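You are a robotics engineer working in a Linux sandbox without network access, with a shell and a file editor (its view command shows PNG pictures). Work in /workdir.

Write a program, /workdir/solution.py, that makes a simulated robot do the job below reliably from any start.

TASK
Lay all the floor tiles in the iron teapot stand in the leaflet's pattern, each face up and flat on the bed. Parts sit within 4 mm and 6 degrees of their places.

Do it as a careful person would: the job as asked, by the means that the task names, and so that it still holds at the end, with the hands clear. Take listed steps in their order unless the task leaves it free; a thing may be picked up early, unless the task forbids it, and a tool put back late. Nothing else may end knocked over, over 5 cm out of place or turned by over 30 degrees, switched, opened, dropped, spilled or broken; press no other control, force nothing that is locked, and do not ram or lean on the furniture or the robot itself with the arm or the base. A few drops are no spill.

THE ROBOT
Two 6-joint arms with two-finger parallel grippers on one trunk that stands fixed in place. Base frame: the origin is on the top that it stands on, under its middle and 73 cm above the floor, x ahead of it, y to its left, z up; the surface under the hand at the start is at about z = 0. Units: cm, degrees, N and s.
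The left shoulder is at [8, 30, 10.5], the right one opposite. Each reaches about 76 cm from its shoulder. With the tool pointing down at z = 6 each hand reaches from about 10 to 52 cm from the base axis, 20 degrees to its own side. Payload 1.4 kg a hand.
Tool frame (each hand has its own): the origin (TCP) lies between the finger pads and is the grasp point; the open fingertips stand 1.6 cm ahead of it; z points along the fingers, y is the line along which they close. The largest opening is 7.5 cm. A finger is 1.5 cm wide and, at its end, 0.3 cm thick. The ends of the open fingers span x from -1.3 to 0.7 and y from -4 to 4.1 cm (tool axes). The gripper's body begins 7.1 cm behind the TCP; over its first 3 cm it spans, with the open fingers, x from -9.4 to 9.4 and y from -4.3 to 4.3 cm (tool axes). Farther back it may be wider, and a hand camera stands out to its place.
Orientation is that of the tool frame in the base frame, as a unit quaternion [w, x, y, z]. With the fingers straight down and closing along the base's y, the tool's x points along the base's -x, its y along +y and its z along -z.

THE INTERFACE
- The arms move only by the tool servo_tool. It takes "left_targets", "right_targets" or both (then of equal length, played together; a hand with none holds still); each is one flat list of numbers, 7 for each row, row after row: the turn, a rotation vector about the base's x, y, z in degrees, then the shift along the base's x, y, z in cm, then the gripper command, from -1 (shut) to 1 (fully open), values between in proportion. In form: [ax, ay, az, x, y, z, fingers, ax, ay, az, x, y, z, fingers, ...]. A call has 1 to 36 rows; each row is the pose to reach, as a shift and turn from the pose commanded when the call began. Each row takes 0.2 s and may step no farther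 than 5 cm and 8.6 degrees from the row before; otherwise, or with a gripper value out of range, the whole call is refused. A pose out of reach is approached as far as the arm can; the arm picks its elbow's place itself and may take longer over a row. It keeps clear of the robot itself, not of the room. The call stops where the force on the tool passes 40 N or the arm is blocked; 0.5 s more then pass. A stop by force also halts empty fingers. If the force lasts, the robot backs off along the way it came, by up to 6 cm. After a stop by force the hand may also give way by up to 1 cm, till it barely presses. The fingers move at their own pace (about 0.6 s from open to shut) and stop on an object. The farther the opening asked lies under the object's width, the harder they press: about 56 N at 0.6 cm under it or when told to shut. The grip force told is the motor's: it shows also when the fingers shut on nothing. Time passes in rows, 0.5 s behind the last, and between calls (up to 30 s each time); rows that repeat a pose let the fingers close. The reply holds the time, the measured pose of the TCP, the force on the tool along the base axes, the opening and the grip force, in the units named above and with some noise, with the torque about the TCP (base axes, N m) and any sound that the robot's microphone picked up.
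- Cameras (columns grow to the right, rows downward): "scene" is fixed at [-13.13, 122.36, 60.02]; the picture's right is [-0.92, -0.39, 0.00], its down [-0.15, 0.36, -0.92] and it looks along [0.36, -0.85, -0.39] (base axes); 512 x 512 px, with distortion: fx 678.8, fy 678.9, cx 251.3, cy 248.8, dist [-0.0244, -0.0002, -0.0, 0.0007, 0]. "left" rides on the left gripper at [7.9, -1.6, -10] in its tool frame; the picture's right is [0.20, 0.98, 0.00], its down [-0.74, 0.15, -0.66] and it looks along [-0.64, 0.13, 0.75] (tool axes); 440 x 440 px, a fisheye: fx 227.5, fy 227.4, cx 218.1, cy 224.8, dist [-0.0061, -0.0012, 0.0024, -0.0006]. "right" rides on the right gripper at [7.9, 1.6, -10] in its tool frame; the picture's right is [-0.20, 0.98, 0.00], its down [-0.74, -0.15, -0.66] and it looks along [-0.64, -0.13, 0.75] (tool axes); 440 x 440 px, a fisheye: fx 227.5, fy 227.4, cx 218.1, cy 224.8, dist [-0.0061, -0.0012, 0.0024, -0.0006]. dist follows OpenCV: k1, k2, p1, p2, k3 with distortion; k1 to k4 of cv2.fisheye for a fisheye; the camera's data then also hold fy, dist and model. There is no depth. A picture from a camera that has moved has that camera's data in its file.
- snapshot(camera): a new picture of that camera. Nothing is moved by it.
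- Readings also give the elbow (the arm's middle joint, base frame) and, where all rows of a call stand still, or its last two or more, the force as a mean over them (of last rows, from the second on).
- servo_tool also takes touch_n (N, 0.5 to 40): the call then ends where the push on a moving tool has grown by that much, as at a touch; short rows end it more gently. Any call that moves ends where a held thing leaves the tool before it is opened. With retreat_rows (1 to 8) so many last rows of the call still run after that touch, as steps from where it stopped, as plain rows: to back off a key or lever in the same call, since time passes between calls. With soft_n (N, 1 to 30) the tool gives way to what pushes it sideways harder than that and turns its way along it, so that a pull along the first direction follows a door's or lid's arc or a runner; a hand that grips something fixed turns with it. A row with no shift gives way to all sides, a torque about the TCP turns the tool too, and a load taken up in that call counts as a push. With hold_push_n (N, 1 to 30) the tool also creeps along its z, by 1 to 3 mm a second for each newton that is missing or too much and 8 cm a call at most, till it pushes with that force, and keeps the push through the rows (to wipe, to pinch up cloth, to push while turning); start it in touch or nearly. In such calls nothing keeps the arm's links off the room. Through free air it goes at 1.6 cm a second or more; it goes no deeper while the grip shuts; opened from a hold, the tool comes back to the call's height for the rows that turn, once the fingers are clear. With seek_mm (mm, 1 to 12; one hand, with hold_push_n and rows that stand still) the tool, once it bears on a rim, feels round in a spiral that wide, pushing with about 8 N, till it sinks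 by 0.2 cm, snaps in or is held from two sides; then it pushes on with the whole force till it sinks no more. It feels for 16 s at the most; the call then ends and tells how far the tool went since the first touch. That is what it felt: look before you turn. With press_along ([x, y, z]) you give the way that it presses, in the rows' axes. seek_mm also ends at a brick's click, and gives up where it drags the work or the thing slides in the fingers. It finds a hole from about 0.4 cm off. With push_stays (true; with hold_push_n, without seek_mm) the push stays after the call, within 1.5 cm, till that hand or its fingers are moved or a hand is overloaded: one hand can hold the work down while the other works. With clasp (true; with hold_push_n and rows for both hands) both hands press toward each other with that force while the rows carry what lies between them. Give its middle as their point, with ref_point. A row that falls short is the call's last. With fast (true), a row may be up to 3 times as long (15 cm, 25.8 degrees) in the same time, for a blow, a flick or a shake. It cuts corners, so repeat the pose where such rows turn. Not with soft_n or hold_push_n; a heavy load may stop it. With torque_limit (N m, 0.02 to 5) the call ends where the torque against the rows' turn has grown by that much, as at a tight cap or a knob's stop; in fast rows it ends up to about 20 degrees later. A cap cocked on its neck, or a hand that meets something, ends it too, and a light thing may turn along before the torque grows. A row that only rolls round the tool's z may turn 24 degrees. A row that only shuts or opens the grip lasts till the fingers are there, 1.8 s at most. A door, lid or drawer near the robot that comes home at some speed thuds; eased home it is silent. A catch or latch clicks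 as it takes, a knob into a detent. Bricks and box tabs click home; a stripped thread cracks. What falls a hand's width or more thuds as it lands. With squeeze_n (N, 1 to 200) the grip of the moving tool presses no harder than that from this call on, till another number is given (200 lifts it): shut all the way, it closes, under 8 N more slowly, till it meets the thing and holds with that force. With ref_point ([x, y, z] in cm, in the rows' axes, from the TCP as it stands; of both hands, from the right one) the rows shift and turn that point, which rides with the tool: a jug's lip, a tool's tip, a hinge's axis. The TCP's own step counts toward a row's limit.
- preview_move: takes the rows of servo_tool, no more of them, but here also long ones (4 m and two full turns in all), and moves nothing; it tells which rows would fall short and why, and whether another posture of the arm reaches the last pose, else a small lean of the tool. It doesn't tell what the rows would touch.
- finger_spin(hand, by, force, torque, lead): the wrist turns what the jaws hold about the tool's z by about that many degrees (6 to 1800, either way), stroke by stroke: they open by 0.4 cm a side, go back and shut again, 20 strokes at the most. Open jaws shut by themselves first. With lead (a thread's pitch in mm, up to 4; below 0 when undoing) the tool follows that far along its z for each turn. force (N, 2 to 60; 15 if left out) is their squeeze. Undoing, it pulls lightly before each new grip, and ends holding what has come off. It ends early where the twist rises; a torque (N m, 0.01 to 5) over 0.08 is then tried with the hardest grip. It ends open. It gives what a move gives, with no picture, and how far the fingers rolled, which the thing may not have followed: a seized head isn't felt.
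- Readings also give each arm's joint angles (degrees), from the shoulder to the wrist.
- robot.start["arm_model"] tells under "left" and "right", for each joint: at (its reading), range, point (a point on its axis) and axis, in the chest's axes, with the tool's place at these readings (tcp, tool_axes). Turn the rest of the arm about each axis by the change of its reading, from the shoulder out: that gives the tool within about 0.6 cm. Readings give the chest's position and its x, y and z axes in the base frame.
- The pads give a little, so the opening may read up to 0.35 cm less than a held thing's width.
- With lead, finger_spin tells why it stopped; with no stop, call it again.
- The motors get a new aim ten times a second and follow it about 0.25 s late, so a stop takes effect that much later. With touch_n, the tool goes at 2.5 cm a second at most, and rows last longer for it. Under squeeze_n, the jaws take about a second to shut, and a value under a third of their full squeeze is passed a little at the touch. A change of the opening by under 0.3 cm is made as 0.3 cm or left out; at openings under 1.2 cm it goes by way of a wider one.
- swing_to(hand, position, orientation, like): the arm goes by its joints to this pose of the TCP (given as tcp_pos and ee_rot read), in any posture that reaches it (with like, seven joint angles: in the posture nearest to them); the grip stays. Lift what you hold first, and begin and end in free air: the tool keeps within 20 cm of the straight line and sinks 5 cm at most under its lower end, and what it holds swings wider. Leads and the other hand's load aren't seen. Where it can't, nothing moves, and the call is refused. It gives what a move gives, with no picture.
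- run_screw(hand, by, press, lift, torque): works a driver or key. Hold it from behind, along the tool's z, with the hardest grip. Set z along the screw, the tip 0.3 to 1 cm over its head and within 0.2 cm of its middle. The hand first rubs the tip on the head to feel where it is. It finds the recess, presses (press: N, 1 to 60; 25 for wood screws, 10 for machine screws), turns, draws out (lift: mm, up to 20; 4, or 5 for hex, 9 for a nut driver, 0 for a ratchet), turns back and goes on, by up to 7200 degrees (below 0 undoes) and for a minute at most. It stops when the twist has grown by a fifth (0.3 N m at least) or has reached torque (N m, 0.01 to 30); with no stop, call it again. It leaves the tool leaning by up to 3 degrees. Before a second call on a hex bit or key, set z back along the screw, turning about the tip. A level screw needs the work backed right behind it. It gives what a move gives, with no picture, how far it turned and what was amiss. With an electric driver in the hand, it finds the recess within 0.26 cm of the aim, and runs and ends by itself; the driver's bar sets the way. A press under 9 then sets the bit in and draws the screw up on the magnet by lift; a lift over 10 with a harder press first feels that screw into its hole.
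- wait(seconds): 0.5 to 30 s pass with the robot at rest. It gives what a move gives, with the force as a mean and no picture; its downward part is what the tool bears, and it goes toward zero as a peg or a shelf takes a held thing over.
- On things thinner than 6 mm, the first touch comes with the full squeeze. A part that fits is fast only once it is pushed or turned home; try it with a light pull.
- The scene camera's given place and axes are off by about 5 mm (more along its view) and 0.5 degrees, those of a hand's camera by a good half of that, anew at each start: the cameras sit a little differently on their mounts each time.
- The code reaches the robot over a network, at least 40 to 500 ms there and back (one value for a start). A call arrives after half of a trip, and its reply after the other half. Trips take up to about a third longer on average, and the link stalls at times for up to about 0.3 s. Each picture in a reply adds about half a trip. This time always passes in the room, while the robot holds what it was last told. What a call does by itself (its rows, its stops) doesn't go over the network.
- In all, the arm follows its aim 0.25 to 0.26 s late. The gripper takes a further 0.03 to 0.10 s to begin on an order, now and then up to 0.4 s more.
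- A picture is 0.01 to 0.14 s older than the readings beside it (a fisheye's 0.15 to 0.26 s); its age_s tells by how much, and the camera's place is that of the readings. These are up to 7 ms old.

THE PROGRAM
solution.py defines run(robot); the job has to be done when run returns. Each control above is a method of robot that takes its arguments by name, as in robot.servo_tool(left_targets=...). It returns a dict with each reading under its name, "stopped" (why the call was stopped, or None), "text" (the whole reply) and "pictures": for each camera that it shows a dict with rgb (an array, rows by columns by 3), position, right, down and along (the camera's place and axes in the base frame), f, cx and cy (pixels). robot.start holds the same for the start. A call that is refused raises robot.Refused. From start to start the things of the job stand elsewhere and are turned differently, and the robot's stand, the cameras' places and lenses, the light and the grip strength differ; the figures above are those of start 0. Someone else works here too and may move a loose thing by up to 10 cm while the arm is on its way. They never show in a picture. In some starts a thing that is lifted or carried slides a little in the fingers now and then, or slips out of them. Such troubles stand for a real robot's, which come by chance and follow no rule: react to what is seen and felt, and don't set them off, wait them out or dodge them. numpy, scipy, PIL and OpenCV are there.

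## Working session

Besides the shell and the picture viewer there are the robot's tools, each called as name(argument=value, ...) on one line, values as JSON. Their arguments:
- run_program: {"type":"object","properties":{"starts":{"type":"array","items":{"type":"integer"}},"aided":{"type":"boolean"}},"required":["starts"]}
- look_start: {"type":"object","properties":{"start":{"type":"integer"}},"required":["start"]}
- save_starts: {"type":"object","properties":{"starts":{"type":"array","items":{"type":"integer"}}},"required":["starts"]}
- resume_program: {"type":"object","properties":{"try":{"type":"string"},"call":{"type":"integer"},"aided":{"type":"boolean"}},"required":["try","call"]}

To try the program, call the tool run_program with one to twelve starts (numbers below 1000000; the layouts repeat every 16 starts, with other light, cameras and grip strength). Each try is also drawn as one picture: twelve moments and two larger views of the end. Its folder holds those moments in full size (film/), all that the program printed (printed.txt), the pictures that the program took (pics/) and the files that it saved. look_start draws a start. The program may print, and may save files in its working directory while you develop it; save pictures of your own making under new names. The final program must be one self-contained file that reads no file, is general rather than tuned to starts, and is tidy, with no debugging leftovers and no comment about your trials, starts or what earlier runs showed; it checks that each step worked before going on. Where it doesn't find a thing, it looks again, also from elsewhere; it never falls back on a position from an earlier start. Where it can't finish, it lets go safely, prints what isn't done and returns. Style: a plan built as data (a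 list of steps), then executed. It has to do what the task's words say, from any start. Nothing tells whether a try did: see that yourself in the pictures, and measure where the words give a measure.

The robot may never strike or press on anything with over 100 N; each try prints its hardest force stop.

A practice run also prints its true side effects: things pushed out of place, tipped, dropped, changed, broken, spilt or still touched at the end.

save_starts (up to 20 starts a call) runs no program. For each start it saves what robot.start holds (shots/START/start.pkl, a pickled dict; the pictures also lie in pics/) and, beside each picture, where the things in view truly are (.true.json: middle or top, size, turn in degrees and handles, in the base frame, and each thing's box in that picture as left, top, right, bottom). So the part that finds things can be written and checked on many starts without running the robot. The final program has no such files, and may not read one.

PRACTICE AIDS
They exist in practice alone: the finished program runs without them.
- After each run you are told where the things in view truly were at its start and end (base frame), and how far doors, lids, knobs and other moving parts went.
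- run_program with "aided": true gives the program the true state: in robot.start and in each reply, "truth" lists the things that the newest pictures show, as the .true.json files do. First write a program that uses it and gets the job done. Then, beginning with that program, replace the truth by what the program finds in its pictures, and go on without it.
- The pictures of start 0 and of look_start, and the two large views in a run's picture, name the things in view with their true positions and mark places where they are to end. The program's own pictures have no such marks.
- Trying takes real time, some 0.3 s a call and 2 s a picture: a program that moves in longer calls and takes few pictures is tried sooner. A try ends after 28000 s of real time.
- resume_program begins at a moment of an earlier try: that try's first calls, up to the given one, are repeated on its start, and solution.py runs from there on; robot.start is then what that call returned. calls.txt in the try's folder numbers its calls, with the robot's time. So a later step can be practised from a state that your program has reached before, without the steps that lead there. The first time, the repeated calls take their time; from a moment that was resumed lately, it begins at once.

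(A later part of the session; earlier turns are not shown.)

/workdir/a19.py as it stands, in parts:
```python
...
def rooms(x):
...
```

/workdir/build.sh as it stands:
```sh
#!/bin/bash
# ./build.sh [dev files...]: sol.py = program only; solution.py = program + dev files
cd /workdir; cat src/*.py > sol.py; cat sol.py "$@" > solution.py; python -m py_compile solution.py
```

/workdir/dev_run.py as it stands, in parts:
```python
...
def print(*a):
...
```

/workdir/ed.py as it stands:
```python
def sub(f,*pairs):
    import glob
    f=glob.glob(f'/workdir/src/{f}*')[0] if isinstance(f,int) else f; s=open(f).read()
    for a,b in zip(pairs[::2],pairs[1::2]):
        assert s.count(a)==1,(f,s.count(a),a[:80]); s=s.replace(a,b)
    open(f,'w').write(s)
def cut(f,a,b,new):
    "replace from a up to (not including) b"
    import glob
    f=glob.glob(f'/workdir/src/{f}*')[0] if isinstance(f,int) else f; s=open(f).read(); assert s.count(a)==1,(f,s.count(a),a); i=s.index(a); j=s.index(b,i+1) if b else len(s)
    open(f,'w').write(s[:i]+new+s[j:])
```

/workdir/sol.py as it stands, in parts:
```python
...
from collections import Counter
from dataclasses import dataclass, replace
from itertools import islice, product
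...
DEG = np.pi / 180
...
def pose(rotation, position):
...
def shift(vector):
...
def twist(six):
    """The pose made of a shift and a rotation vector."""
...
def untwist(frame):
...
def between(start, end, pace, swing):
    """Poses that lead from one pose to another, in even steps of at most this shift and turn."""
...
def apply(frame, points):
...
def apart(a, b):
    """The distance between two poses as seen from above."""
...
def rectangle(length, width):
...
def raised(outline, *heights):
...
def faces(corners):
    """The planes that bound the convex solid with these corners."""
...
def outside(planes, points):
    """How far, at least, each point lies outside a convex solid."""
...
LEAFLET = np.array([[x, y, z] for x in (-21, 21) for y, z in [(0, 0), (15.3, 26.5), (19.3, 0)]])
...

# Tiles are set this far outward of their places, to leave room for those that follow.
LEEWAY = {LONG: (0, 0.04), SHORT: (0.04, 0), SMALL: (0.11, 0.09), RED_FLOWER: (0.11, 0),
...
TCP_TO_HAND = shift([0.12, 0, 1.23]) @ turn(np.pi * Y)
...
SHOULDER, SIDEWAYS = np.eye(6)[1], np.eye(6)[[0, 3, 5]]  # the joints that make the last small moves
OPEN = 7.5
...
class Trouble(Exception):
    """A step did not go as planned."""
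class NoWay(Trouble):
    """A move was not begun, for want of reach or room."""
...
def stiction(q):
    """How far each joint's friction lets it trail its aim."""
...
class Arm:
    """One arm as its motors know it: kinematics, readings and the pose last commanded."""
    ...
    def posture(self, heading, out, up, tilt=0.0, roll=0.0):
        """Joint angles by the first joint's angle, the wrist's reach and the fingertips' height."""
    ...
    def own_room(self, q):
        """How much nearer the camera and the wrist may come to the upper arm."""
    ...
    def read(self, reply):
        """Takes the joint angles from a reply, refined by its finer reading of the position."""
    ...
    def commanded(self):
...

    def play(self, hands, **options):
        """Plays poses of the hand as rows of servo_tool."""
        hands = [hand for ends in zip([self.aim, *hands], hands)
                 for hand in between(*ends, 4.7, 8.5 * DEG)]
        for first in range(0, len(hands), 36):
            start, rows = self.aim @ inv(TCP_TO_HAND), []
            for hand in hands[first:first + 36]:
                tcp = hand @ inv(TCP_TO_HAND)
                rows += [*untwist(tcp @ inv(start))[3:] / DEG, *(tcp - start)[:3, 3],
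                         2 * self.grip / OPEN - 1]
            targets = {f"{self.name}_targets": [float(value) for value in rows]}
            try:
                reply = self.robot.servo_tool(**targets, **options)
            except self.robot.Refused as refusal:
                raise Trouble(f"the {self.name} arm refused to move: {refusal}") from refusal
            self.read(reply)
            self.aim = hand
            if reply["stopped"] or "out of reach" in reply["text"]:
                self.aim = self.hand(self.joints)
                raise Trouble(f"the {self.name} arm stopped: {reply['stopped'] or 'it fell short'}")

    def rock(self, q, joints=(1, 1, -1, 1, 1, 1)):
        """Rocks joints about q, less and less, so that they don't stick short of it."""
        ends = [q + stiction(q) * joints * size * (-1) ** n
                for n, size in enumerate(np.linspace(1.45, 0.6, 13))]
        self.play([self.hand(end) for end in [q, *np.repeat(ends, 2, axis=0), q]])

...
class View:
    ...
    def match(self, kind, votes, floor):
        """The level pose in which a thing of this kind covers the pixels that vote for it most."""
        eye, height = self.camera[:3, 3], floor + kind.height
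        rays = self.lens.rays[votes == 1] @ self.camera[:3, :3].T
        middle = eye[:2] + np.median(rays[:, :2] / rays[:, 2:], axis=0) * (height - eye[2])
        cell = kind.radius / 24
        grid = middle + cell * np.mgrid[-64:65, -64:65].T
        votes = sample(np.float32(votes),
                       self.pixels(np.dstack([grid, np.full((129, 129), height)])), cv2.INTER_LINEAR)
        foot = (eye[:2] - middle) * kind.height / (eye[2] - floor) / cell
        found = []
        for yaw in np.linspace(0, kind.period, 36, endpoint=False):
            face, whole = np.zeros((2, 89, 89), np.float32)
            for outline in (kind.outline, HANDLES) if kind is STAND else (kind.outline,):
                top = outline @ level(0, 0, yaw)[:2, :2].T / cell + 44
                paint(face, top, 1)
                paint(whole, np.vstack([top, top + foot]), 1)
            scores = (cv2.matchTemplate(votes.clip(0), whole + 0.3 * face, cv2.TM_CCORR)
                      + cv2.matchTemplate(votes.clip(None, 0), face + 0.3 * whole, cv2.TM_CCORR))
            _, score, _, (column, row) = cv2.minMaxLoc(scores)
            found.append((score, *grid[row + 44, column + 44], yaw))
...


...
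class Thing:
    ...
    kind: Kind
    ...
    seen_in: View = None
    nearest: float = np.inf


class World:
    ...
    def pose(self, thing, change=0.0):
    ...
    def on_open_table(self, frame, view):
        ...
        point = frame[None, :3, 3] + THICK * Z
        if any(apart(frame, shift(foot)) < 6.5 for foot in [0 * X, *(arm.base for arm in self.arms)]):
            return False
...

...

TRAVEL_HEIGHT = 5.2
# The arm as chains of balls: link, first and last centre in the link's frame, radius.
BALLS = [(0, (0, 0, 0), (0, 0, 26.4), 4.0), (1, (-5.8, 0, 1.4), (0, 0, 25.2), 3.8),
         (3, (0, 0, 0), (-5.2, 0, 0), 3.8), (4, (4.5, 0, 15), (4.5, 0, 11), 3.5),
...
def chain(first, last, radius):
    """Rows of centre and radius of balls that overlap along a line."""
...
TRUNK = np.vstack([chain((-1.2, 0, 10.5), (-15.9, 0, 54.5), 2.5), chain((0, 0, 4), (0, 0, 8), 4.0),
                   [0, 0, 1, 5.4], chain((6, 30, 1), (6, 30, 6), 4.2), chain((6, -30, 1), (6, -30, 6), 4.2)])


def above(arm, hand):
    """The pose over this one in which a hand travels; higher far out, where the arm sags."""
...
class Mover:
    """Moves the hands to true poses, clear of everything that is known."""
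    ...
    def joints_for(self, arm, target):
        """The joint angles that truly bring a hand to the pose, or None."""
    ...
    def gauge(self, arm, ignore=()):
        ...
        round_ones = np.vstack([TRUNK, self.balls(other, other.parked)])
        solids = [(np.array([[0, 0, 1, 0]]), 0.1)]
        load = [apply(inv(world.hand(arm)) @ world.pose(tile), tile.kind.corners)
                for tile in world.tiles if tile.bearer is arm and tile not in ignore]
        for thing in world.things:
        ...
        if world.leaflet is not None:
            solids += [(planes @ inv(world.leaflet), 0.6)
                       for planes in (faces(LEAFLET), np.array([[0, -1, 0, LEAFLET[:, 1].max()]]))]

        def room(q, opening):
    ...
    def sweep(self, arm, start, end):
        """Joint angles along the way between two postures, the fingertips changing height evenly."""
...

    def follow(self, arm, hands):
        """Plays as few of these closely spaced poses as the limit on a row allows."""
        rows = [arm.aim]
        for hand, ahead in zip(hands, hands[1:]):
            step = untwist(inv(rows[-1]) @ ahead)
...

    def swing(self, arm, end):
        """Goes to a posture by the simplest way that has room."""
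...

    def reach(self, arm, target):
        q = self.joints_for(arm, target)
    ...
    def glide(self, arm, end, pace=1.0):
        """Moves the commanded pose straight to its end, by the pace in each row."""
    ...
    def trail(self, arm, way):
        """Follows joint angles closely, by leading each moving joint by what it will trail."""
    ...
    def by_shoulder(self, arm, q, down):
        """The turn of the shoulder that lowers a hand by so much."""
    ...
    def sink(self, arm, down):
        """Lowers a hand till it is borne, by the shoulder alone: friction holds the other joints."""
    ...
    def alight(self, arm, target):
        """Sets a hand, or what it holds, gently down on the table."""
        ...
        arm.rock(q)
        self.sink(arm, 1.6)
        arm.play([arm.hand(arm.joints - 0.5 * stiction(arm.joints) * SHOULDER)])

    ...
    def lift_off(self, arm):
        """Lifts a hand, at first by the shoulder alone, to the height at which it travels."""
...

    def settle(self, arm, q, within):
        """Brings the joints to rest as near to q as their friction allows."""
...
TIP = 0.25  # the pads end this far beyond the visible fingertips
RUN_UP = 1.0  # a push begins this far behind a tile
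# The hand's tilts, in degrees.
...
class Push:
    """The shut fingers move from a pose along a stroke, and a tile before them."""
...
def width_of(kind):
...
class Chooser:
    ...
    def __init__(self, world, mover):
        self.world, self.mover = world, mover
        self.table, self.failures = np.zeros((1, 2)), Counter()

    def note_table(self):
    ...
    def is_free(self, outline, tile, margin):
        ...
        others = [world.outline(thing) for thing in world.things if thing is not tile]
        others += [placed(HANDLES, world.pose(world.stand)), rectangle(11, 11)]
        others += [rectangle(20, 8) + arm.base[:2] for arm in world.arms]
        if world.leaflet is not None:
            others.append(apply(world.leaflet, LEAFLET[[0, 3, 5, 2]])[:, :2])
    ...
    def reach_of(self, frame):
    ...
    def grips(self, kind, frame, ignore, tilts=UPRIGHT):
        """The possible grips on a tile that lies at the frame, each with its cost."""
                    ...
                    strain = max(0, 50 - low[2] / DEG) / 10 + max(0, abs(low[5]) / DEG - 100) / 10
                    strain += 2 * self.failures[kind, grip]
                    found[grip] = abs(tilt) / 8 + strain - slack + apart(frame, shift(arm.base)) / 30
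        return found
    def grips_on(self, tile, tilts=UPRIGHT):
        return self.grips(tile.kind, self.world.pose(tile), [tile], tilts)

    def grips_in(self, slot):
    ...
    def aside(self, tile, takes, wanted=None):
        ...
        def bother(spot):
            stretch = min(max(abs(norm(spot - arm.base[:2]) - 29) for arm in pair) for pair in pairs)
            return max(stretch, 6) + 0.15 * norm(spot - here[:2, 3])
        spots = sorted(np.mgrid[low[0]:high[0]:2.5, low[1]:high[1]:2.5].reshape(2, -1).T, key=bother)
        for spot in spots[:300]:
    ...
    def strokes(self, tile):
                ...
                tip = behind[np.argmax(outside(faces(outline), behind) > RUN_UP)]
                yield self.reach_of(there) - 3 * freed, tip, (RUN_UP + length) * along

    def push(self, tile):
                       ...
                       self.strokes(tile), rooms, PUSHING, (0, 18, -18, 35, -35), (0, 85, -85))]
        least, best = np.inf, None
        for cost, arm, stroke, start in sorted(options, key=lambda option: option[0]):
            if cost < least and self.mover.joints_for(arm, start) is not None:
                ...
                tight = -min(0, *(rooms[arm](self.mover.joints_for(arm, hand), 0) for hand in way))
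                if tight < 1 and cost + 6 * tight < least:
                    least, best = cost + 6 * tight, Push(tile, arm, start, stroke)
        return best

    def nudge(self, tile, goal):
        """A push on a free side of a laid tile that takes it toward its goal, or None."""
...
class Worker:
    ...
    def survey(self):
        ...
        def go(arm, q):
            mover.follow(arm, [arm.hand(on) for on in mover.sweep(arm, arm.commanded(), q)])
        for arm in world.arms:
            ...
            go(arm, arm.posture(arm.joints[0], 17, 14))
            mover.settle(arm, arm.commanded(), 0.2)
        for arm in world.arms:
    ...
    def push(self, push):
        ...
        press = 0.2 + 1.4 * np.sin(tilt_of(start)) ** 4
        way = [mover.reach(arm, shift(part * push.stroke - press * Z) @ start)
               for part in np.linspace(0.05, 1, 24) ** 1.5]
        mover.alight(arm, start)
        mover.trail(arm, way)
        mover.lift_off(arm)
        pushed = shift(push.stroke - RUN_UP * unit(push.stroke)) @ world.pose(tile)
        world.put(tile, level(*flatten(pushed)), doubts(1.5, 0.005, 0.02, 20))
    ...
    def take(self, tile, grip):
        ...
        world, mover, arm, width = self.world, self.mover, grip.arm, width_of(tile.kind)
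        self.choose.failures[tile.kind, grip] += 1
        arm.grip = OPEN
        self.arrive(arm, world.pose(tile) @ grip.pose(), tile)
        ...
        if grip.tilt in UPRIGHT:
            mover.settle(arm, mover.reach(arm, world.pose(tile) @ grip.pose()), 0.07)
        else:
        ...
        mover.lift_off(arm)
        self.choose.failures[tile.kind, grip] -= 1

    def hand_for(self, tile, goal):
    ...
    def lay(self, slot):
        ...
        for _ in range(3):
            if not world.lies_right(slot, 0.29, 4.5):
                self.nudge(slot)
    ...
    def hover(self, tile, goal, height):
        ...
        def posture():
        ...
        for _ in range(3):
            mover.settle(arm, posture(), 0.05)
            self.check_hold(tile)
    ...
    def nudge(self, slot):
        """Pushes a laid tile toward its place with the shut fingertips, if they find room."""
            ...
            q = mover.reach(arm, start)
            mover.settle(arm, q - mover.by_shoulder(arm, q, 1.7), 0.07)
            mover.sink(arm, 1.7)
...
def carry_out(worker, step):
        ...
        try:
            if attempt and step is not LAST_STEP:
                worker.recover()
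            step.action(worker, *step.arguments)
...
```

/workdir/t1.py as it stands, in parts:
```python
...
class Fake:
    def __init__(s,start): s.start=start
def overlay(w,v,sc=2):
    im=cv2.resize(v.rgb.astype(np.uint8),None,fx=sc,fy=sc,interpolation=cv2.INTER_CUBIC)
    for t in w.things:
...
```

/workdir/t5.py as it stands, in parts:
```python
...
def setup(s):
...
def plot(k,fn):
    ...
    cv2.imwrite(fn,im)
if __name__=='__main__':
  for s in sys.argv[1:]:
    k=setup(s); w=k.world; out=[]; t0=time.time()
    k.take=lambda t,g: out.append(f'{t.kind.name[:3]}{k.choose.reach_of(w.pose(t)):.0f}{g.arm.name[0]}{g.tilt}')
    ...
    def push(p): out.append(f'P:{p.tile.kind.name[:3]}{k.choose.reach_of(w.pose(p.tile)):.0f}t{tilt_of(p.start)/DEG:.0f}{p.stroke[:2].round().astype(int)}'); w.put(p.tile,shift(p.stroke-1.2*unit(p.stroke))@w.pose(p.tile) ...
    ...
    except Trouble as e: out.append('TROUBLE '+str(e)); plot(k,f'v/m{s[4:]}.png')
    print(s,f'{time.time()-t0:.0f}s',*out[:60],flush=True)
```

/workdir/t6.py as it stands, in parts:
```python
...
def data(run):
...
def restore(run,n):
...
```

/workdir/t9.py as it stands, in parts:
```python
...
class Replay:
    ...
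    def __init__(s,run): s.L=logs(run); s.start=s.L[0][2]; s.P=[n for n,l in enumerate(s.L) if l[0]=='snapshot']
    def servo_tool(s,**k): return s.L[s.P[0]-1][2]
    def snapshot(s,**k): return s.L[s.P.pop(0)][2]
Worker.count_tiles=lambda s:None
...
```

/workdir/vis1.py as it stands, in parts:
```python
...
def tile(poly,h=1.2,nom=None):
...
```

```bash
cd /workdir && cp -r src src_016 && python - <<'E'
from ed import *
cut(30,'    def play(self, hands, **options):','    def rock(self','''    def targets(self, hands, opening):
        """Poses of the hand as rows for servo_tool."""
        start, rows = self.aim @ inv(TCP_TO_HAND), []
        for hand in hands:
            tcp = hand @ inv(TCP_TO_HAND)
            rows += [*untwist(tcp @ inv(start))[3:] / DEG, *(tcp - start)[:3, 3], 2 * opening / OPEN - 1]
        return {f"{self.name}_targets": [float(value) for value in rows]}

    def balks_at(self, way, opening):
        """Whether the robot would keep the arm from the last of these postures, to spare its body."""
        try:
            text = self.robot.preview_move(**self.targets(map(self.hand, way), opening))["text"]
        except self.robot.Refused:
            return False
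        return "robot's body" in text and "last pose" in text

    def play(self, hands, **options):
        """Takes the hand through these poses."""
        hands = [hand for ends in zip([self.aim, *hands], hands)
                 for hand in between(*ends, 4.7, 8.5 * DEG)]
        for part in (hands[first:first + 36] for first in range(0, len(hands), 36)):
            try:
                reply = self.robot.servo_tool(**self.targets(part, self.grip), **options)
            except self.robot.Refused as refusal:
                raise Trouble(f"the {self.name} arm refused to move: {refusal}") from refusal
            self.read(reply)
            self.aim = part[-1]
            if reply["stopped"] or "out of reach" in reply["text"]:
                self.aim = self.hand(self.joints)
                raise Trouble(f"the {self.name} arm stopped: {reply['stopped'] or 'it fell short'}")

''')
sub(60,'''chain((6, -30, 1), (6, -30, 6), 4.2)])
''','''chain((6, -30, 1), (6, -30, 6), 4.2)])
''')
sub(20,'''# Tiles are set this far''','''FOOT_PLATES = [rectangle(7, 20) + [6, y] for y in (30, -30)]
FEET = [rectangle(10, 10), *FOOT_PLATES]  # where the robot stands on the table

# Tiles are set this far''')
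sub(60,"        solids = [(np.array([[0, 0, 1, 0]]), 0.1)]\n","        solids = [(np.array([[0, 0, 1, 0]]), 0.1)]\n        solids += [(faces(raised(plate, 0, 3)), 0.2) for plate in FOOT_PLATES]\n")
cut(60,'    def swing(self, arm, end):','    def reach(self','''    def route(self, arm, opening, end, *onward):
        """The simplest way to a posture that has room, provided that the arm can then go onward."""
        start, gauge = arm.commanded(), self.gauge(arm)

        def room(q):
            return gauge(q + stiction(q) * SHOULDER, opening)
        enough = min(0.3, room(start) - 0.3, room(end) - 0.3)
        most, best = -np.inf, None
        for stops in [[], *([arm.posture(q[0], out, up, roll=q[5]) for q in (start, end)]
                            for out, up in DETOURS)]:
            stops = [start, *stops, end]
            way = np.vstack([self.sweep(arm, a, b) for a, b in zip(stops, stops[1:])])
            most, best = max((most, best), (min(map(room, way)), way), key=lambda pair: pair[0])
            if most >= enough:
                break
        if most < min(enough, -0.5) or arm.balks_at([*best[::len(best) // 24 + 1], end, *onward], opening):
            raise NoWay(f"the {arm.name} arm has no free way")
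        return best

    def gets_to(self, arm, opening, *hands):
        """Whether a hand can come down to the first of these poses and pass through the others."""
        try:
            self.route(arm, opening, *(self.reach(arm, hand) for hand in (above(arm, hands[0]), *hands)))
        except NoWay:
            return False
        return True

    def swing(self, arm, end):
        self.follow(arm, self.route(arm, max(arm.grip, arm.opening.real), end))

''')
sub(60,"max(arm.grip, arm.opening.real)","min(max(arm.grip, arm.opening), OPEN)",
'''    def follow(self, arm, hands):
        """Plays as few of these closely spaced poses as the limit on a row allows."""
        rows = [arm.aim]
''','''    def follow(self, arm, way):
        """Plays as few of these closely spaced postures as the limit on a row allows."""
        rows, hands = [arm.aim], [arm.hand(q) for q in way]
''',"TRAVEL_HEIGHT = 5.2\n","TRAVEL_HEIGHT = 5.2\nDETOURS = [(34, 6), (26, 6), (21, 7), (19, 7), (17.5, 10), (26, 16)]  # the wrist's reach, the tips' height\n",
'''        self.sink(arm, 1.6)
        arm.play([arm.hand(arm.joints - 0.5 * stiction(arm.joints) * SHOULDER)])''','''        self.sink(arm, 2.2)
        arm.play([arm.hand(arm.joints - 0.1 * stiction(arm.joints) * SHOULDER)])''')
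cut(60,'    def settle(self',None,'''    def settle(self, arm, q, across, up):
        """Brings a hand to rest within these distances of a posture, if friction allows."""
        self.glide(arm, arm.hand(q))
        for leniency in np.linspace(1, 2, 8):
            arm.rock(q)
            miss = untwist(inv(arm.aim) @ arm.hand(arm.joints))
            arm.aim = arm.aim @ twist(miss * 0.7 / max(1, norm(miss[:3]) / 0.5))
            if norm(miss[:2]) < leniency * across and abs(miss[2]) < leniency * up:
                return

''')
sub(80,"mover.follow(arm, [arm.hand(on) for on in mover.sweep(arm, arm.commanded(), q)])","mover.follow(arm, mover.sweep(arm, arm.commanded(), q))",
"mover.settle(arm, arm.commanded(), 0.2)","mover.settle(arm, arm.commanded(), 0.2, 0.3)",
"@ grip.pose()), 0.07)","@ grip.pose()), 0.16, 0.09)",
"mover.settle(arm, posture(), 0.05)","mover.settle(arm, posture(), 0.05, 0.2)",
"q, 1.7), 0.07)","q, 1.7), 0.07, 0.3)",
"        self.choose.failures[tile.kind, grip] += 1\n","        tile.failures[grip] += 1\n",
"        self.choose.failures[tile.kind, grip] -= 1\n","        tile.failures.clear()\n",
"0.29, 4.5","0.33, 4.5",
'''        way = [mover.reach(arm, shift(part * push.stroke - press * Z) @ start)
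               for part in np.linspace(0.05, 1, 24) ** 1.5]
        mover.alight(arm, start)
        mover.trail(arm, way)
        mover.lift_off(arm)
''','''        way = [mover.reach(arm, shift(part * push.stroke) @ start)
               for part in np.linspace(0.05, 1, 24) ** 1.5]
        mover.alight(arm, start)
        mover.trail(arm, [q + mover.by_shoulder(arm, q, press) for q in way])
        mover.lift_off(arm)
        tile.failures.clear()
''')
sub(50,"    nearest: float = np.inf\n","    nearest: float = np.inf\n    failures: Counter = field(default_factory=Counter)  # of each grip, where it lies now\n",
'''        if any(apart(frame, shift(foot)) < 6.5 for foot in [0 * X, *(arm.base for arm in self.arms)]):''','''        if any(outside(faces(foot), point[:, :2])[0] < 1.5 for foot in FEET):''')
sub(10,"dataclass, replace","dataclass, field, replace")
sub(70,"self.table, self.failures = np.zeros((1, 2)), Counter()\n",'''self.table, self.setbacks, self.random = np.zeros((1, 2)), 0, np.random.default_rng(0)

    def whim(self):
        """A chance addition to a cost, so that a choice that keeps failing gives way to another."""
        return self.random.uniform(0, max(0, self.setbacks - 1))
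''',
'''world.pose(world.stand)), rectangle(11, 11)]
        others += [rectangle(20, 8) + arm.base[:2] for arm in world.arms]
''','''world.pose(world.stand)), *FEET]
''',
"                    strain += 2 * self.failures[kind, grip]\n","",
'''        return self.grips(tile.kind, self.world.pose(tile), [tile], tilts)
''','''        """The grips that can take a tile from where it lies, each with its cost."""
        frame, opening = self.world.pose(tile), width_of(tile.kind) + 1.6
        return {grip: cost + 2 * tile.failures[grip] + self.whim()
                for grip, cost in self.grips(tile.kind, frame, [tile], tilts).items()
                if tile.failures[grip] < 2 and (
                    frame[0, 3] > BODY_ZONE or self.mover.gets_to(grip.arm, opening, frame @ grip.pose()))}
''',
"RUN_UP = 1.0 ","BODY_ZONE = 19  # as far ahead as this, the robot's own body may be in a hand's way\nRUN_UP = 1.0 ",
"            return max(stretch, 6) + 0.15 * norm(spot - here[:2, 3])\n","            return (max(stretch, 6) + 0.15 * norm(spot - here[:2, 3]) + max(0, BODY_ZONE - spot[0])\n                    + self.whim())\n",
"yield self.reach_of(there) - 3 * freed, tip","yield self.reach_of(there) - 3 * freed + self.whim(), tip",
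"                if tight < 1 and cost + 6 * tight < least:\n","                if tight < 1 and cost + 6 * tight < least and self.mover.gets_to(arm, 0, start, way[-1]):\n")
sub(90,"        try:\n            if attempt and","        worker.choose.setbacks = attempt\n        try:\n            if attempt and")
sub('t1.py',"    def __init__(s,start): s.start=start\n","    def __init__(s,start): s.start=start\n    def preview_move(s,**k): return {'text':''}\n")
sub('t9.py',"    def snapshot","    def preview_move(s,**k): return {'text':''}\n    def snapshot")
E
./build.sh dev_log.py dev_run.py && (python t5.py 015/2 015/3 015/4 & python t5.py 016/6 015/10 015/0 015/8 015/11; wait) | sed 's/^\(.......[0-9s ]*\).*|/\1|/'
```

```text
Still running in the background as job /tmp/bash_jobs.1000/35f39cf8a5c9 (pid 5395).
```

```bash
cd /workdir && kill -- -$(cat /tmp/bash_jobs.1000/35f39cf8a5c9/pid); cat /tmp/bash_jobs.1000/35f39cf8a5c9/stdout; cat > a20.py <<'E'
from t5 import *
L,K=data('016_start2'); n=[n for n in K if n>1016][0]
k,w,v=restore('016_start2',n); m=k.mover; c=k.choose; a=w.arms[0]
g=m.gauge(a); room=lambda q:g(q+stiction(q)*SHOULDER,0)
for out,up,roll in product((16,17,18,19,20),(6,8,10,14),(0,-70,70)):
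    r=[room(a.posture(h*DEG,out,up,roll=roll*DEG)) for h in (20,60,80,90,100,110,120)]
    if min(r)>-1: print(out,up,roll,np.array(r).round(1))
E
python a20.py
```

```text
16 10 -70 [-0.6 -0.6 -0.6 -0.6 -0.6 -0.6 -0.6]
16 10 70 [-0.6 -0.6 -0.6 -0.6 -0.6 -0.6 -0.6]
16 14 0 [0.9 0.9 0.9 0.9 0.9 0.9 0.9]
16 14 -70 [2.7 2.7 2.7 2.7 2.7 2.7 2.7]
16 14 70 [2.7 2.7 2.7 2.7 2.7 2.7 2.7]
17 8 -70 [-0.2 -0.2 -0.2 -0.2 -0.2 -0.2 -0.2]
17 8 70 [-0.2 -0.2 -0.2 -0.2 -0.2 -0.2 -0.2]
17 10 0 [-0.9 -0.9 -0.9 -0.9 -0.9 -0.9 -0.9]
17 10 -70 [1.4 1.4 1.4 1.4 1.4 1.4 1.4]
17 10 70 [1.4 1.4 1.4 1.4 1.4 1.4 1.4]
17 14 0 [1.8 1.8 1.8 1.8 1.8 1.8 1.8]
17 14 -70 [4.7 4.7 4.7 4.7 4.7 3.9 4. ]
17 14 70 [4.7 4.7 4.7 4.7 4.7 3.9 4. ]
18 6 -70 [0.3 0.3 0.3 0.3 0.3 0.3 0.3]
18 6 70 [0.3 0.3 0.3 0.3 0.3 0.3 0.3]
18 8 -70 [1.8 1.8 1.8 1.8 1.8 1.8 1.8]
18 8 70 [1.8 1.8 1.8 1.8 1.8 1.8 1.8]
18 10 0 [0.2 0.2 0.2 0.2 0.2 0.2 0.2]
18 10 -70 [3.4 3.4 3.4 3.4 3.4 2.3 2.8]
18 10 70 [3.4 3.4 3.4 3.4 3.4 2.3 2.8]
18 14 0 [2.7 2.7 2.7 2.7 2.7 2.7 2.7]
18 14 -70 [6.7 6.7 6.7 6.7 4.9 3.  3. ]
18 14 70 [6.7 6.7 6.7 6.7 4.9 3.  3. ]
19 6 -70 [2.3 2.3 2.3 2.3 2.2 0.8 2. ]
19 6 70 [2.3 2.3 2.3 2.3 2.2 0.8 2. ]
19 8 0 [0.1 0.1 0.1 0.1 0.1 0.1 0.1]
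19 8 -70 [3.8 3.8 3.8 3.8 2.8 1.  2. ]
19 8 70 [3.8 3.8 3.8 3.8 2.8 1.  2. ]
19 10 0 [1.4 1.4 1.4 1.4 1.4 1.3 1.4]
19 10 -70 [5.4 5.4 5.4 5.4 3.2 1.3 1.9]
19 10 70 [5.4 5.4 5.4 5.4 3.2 1.3 1.9]
19 14 0 [3.6 3.6 3.6 3.6 3.6 2.  2.1]
19 14 -70 [8.7 8.7 8.7 6.3 4.2 2.  2.1]
19 14 70 [8.7 8.2 7.2 6.8 4.2 2.  2.1]
20 6 0 [ 0.3  0.3  0.3  0.3  0.3 -0.2  0.3]
20 6 -70 [ 4.3  4.3  4.3  3.8  1.5 -0.2  1.1]
20 6 70 [ 4.3  4.3  4.   4.   1.5 -0.2  1.1]
20 8 0 [1.4 1.4 1.4 1.4 1.4 0.  1.1]
20 8 -70 [5.8 5.2 5.6 4.4 2.  0.  1.1]
20 8 70 [5.8 5.8 5.8 5.3 2.  0.  1.1]
20 10 0 [2.6 2.6 2.6 2.6 2.5 0.3 1.1]
20 10 -70 [7.4 7.2 6.2 4.9 2.5 0.3 1.1]
20 10 70 [7.4 6.9 6.1 5.4 2.5 0.3 1.1]
20 14 0 [4.5 4.5 4.5 4.5 3.6 1.1 1.1]
20 14 -70 [10.3 10.3  9.   5.7  3.6  1.1  1.1]
20 14 70 [10.3  7.9  6.3  5.8  3.6  1.1  1.1]
```

```bash
cd /workdir && python - <<'E'
from ed import *
sub(60,"(19, 7), (17.5, 10)","(18.5, 12)")
sub('t5.py',"*out[:60]","*out[out.index('|') if '|' in out and os.environ.get('L') else 0:][:45]")
E
./build.sh dev_log.py dev_run.py && export L=1 && (timeout 250 python t5.py 015/2 015/3 015/4 & timeout 250 python t5.py 016/6 015/10 015/0 015/8 015/11; wait)
```

```text
016/6 10s | r r r r12 l r r sma14r-12> r r r r r r lar44l0> r blu32l0> r
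015/10 8s | r r r r r r sma11r-25> r r12 r r r r r r12 r
015/2 23s | l l-12 l r l l l sma14r-12> l l l l l lar12l-25> l P:lar17t0[-1  2] l l
015/0 7s | l l l r-12 l sma34l0> l r r l r l12 l r lar42r0> r l
015/8 5s | r lon15r-25> r r r r r r r12 r r-12 r r r r r
015/11 9s | r r r sho48l12> r r r-12 sma13l-25> r sma40l0> r r r r r lar32l0> r lar43l0> r r
015/3 26s | r r-12 r sho15r-12> r r r sma25r-12> r r-12 r red34l0> r r r r r r12
```

```bash
cd /workdir && cat > a20.py <<'E'
from t5 import *
import faulthandler; faulthandler.dump_traceback_later(50,exit=True)
_r=Mover.route
N=[0]
def r(s,arm,o,end,*on):
    try: return _r(s,arm,o,end,*on)
    except NoWay:
        N[0]+=1
        if N[0]<3:
          g=s.gauge(arm); room=lambda q:g(q+stiction(q)*SHOULDER,o); start=arm.commanded(); print(start/DEG,end/DEG,room(start),room(end))
          for stops in [[], *([arm.posture(q[0], out, up, roll=q[5]) for q in (start, end)] for out, up in DETOURS)]:
            stops=[start,*stops,end]; way=np.vstack([s.sweep(arm,x,y) for x,y in zip(stops,stops[1:])]); r=np.array(list(map(room,way))); q=way[r.argmin()]; print(r.min().round(2),arm.own_room(q).round(2),q/DEG,arm.hand(q)[:3,3],flush=True)
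          plot(K,'v/a.png')
        raise
Mover.route=r
import t5
_s=t5.setup
src=open('t5.py').read(); src=src[src.index("if __name__"):].replace("k=setup(s)","K=k=setup(s)")
sys.argv=['','015/4']; exec(src)
E
python a20.py 2>&1 | head -24
```

```text
[-60.   -22.52 120.91  81.62  90.    -0.  ] [ 83.48  27.    82.93  67.17  90.32 103.89] -3.2333663382479316 2.937559608946512
-7.97 6.16 [-26.18 -10.9  115.82  74.4   90.07  24.49] [23.34 36.46 10.62]
-21.1 10.88 [-44.06  15.84  98.53  65.62  90.    11.54] [27.88 49.91  6.  ]
-13.04 5.81 [-44.06  -1.27 117.96  63.31  90.    11.54] [22.13 44.35  6.  ]
-8.02 2.44 [-44.06 -12.93 125.77  67.16  90.    11.54] [18.54 40.87  7.  ]
-5.55 2.32 [-44.06 -19.15 118.79  80.36  90.    11.54] [16.74 39.13 12.  ]
-13.19 6.17 [-44.06  -1.83  95.63  86.2   90.    11.54] [22.13 44.35 16.  ]
[-60.   -22.52 120.91  81.62  90.    -0.  ] [ 88.75  30.49  76.29  74.2  101.79 109.49] -3.2333663382479316 2.635645095934022
-8.0 6.23 [-25.52 -10.32 115.27  75.28  92.73  25.38] [22.98 36.91 10.65]
-21.1 10.88 [-44.27  15.84  98.53  65.62  90.    11.58] [27.81 49.99  6.  ]
-13.04 5.81 [-44.27  -1.27 117.96  63.31  90.    11.58] [22.08 44.41  6.  ]
-8.02 2.45 [-44.27 -12.93 125.77  67.16  90.    11.58] [18.5  40.92  7.  ]
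-5.55 2.32 [-44.27 -19.15 118.79  80.36  90.    11.58] [16.71 39.17 12.  ]
-13.19 6.17 [-44.27  -1.83  95.63  86.2   90.    11.58] [22.08 44.41 16.  ]
Timeout (0:00:50)!
Thread 0x00007fc163139780 (most recent call first):
  File "/workdir/sol.py", line 322 in links
  File "/workdir/sol.py", line 1136 in balls
  File "/workdir/sol.py", line 1162 in room
  File "/workdir/sol.py", line 1191 in room
  File "/workdir/sol.py", line 1198 in route
  File "/workdir/a20.py", line 6 in r
  File "/workdir/sol.py", line 1208 in gets_to
  File "/workdir/sol.py", line 1492 in push
```

View /workdir/v/a.png

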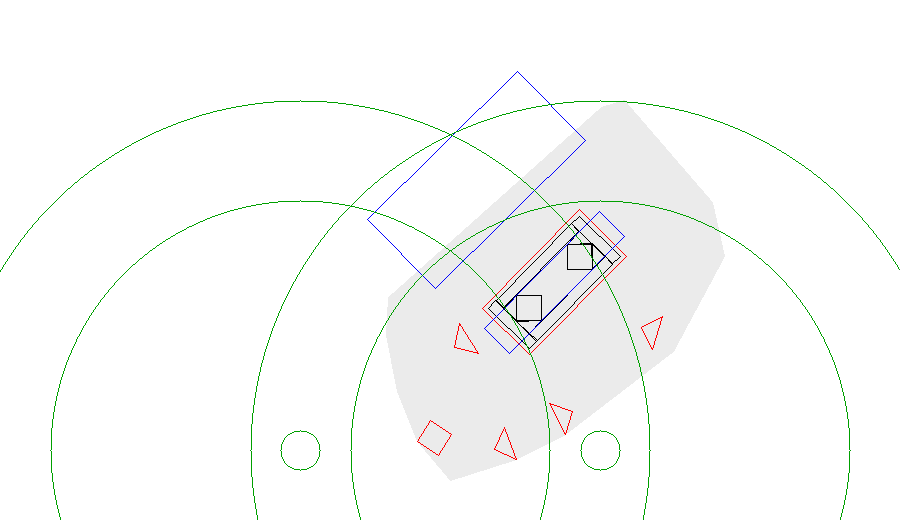

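```bash
cd /workdir && python - <<'E'
from ed import *
sub(60,'''            solids += [(planes @ inv(world.leaflet), 0.6)
                       for planes in (faces(LEAFLET), np.array([[0, -1, 0, LEAFLET[:, 1].max()]]))]
''','''            bases = apply(inv(world.leaflet), np.array([arm.base, other.base]))
            wall = np.array([[0, -1, 0, max(*LEAFLET[:, 1], *bases[:, 1] + ELBOW_ROOM)]])
            solids += [(planes @ inv(world.leaflet), 0.6) for planes in (faces(LEAFLET), wall)]
''',"TRAVEL_HEIGHT = 5.2\n","TRAVEL_HEIGHT = 5.2\nELBOW_ROOM = 29.3  # what a folded arm needs to turn round\n")
cut(70,"        least, best = np.inf, None\n","    def nudge(self",'''        found = []
        for cost, arm, stroke, start in sorted(options, key=lambda option: option[0]):
            if len(found) < 150 and self.mover.joints_for(arm, start) is not None:
                way = (start, above(arm, start), shift(stroke / 2) @ start, shift(stroke) @ start)
                tight = -min(0, *(rooms[arm](self.mover.joints_for(arm, hand), 0) for hand in way))
                found += [(cost + 6 * tight, Push(tile, arm, start, stroke))] * int(tight < 1)
        return next((push for _, push in sorted(found, key=lambda pair: pair[0])
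                     if self.mover.gets_to(push.arm, 0, push.start, shift(push.stroke) @ push.start)), None)

''')
E
./build.sh dev_log.py dev_run.py && unset L && (timeout 350 python t5.py 015/4 015/2 015/3 & timeout 350 python t5.py 015/17 015/7 015/14 015/13 015/5; wait)
```

```text
015/4 22s lar51r25> sho53r-25> P:lar68t45[-5 -2] P:lar64t45[-2 -5] lar63r43> | r r r r r r r r-12 r red36l-12> r r r r lar10l-25> r r
015/17 35s P:blu59t35[-5 -2] blu55l35> P:sho59t35[-5  0] sho55l-25> P:sma66t45[-5  2] sma62l43> P:lar72t62[-5  0] P:lar69t52[-5  0] P:lar65t45[-5  0] P:lar61t35[-5  0] P:lar57t35[-5  0] lar53l-25> | l l l l l l l l12 l red21r0> l l l l12 lar26r-12> l l
015/7 26s P:lar53t20[-4  4] P:sma56t35[-5  2] P:sma53t20[-5  0] P:sma49t20[-5  0] P:sho57t35[-5  2] sho53r-25> P:red65t45[-5  0] red61r43> | r r r r r r r r r r r r-12 r12 lar31l12> r r
015/2 58s lar52l25> sma53l-25> P:blu64t45[-5  0] blu60l35> P:red72t62[-5 -2] P:red68t52[-5  0] P:red64t45[-5  0] red60l35> P:sma73t64[-2 -1] P:sma71t62[-5  0] P:sma68t52[-5  2] P:sma64t45[-5  0] sma60l35> | l l-12 l r l l l sma14r-12> l l l l l lar12l-25> l P:lar17t0[-1  2] l l
015/14 21s sma57l35> P:red67t52[-5  0] red64l43> P:sho69t58[-5  2] P:sho66t45[-5  0] P:sho62t35[-5  0] P:sho58t35[-5  0] sho54l35> | l l l l l l r12 sma35r0> r12 l l-12 l l l-12 l12 l
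015/13 5s lar53r25> lon53r-25> sma53r25> sma57r35> red60r43> | r r r r l12 r12 r r r r r r r r r
015/5 10s P:sho58t35[-4  4] sho54r35> P:sma61t35[-4  4] sma57r35> | r r-12 r r r r r r r-12 r r r12 r12 r
015/3 50s sho55r35> lar57r35> P:sma61t35[-5  0] P:sma57t35[-5  0] sma53r25> P:sma64t45[-5  2] P:sma61t35[-5  2] P:sma57t35[-5  2] P:sma53t20[-5  2] P:lar70t58[-5  0] P:lar66t52[-5 -2] P:lar62t35[-5  0] P:lar59t35[-5  0] lar55r35> | r r-12 r sho15r-12> r r r sma25r-12> r r-12 r red34l0> r r r r r r12
```

```bash
cd /workdir
cp -r src src_018
```

```text
(no output)
```

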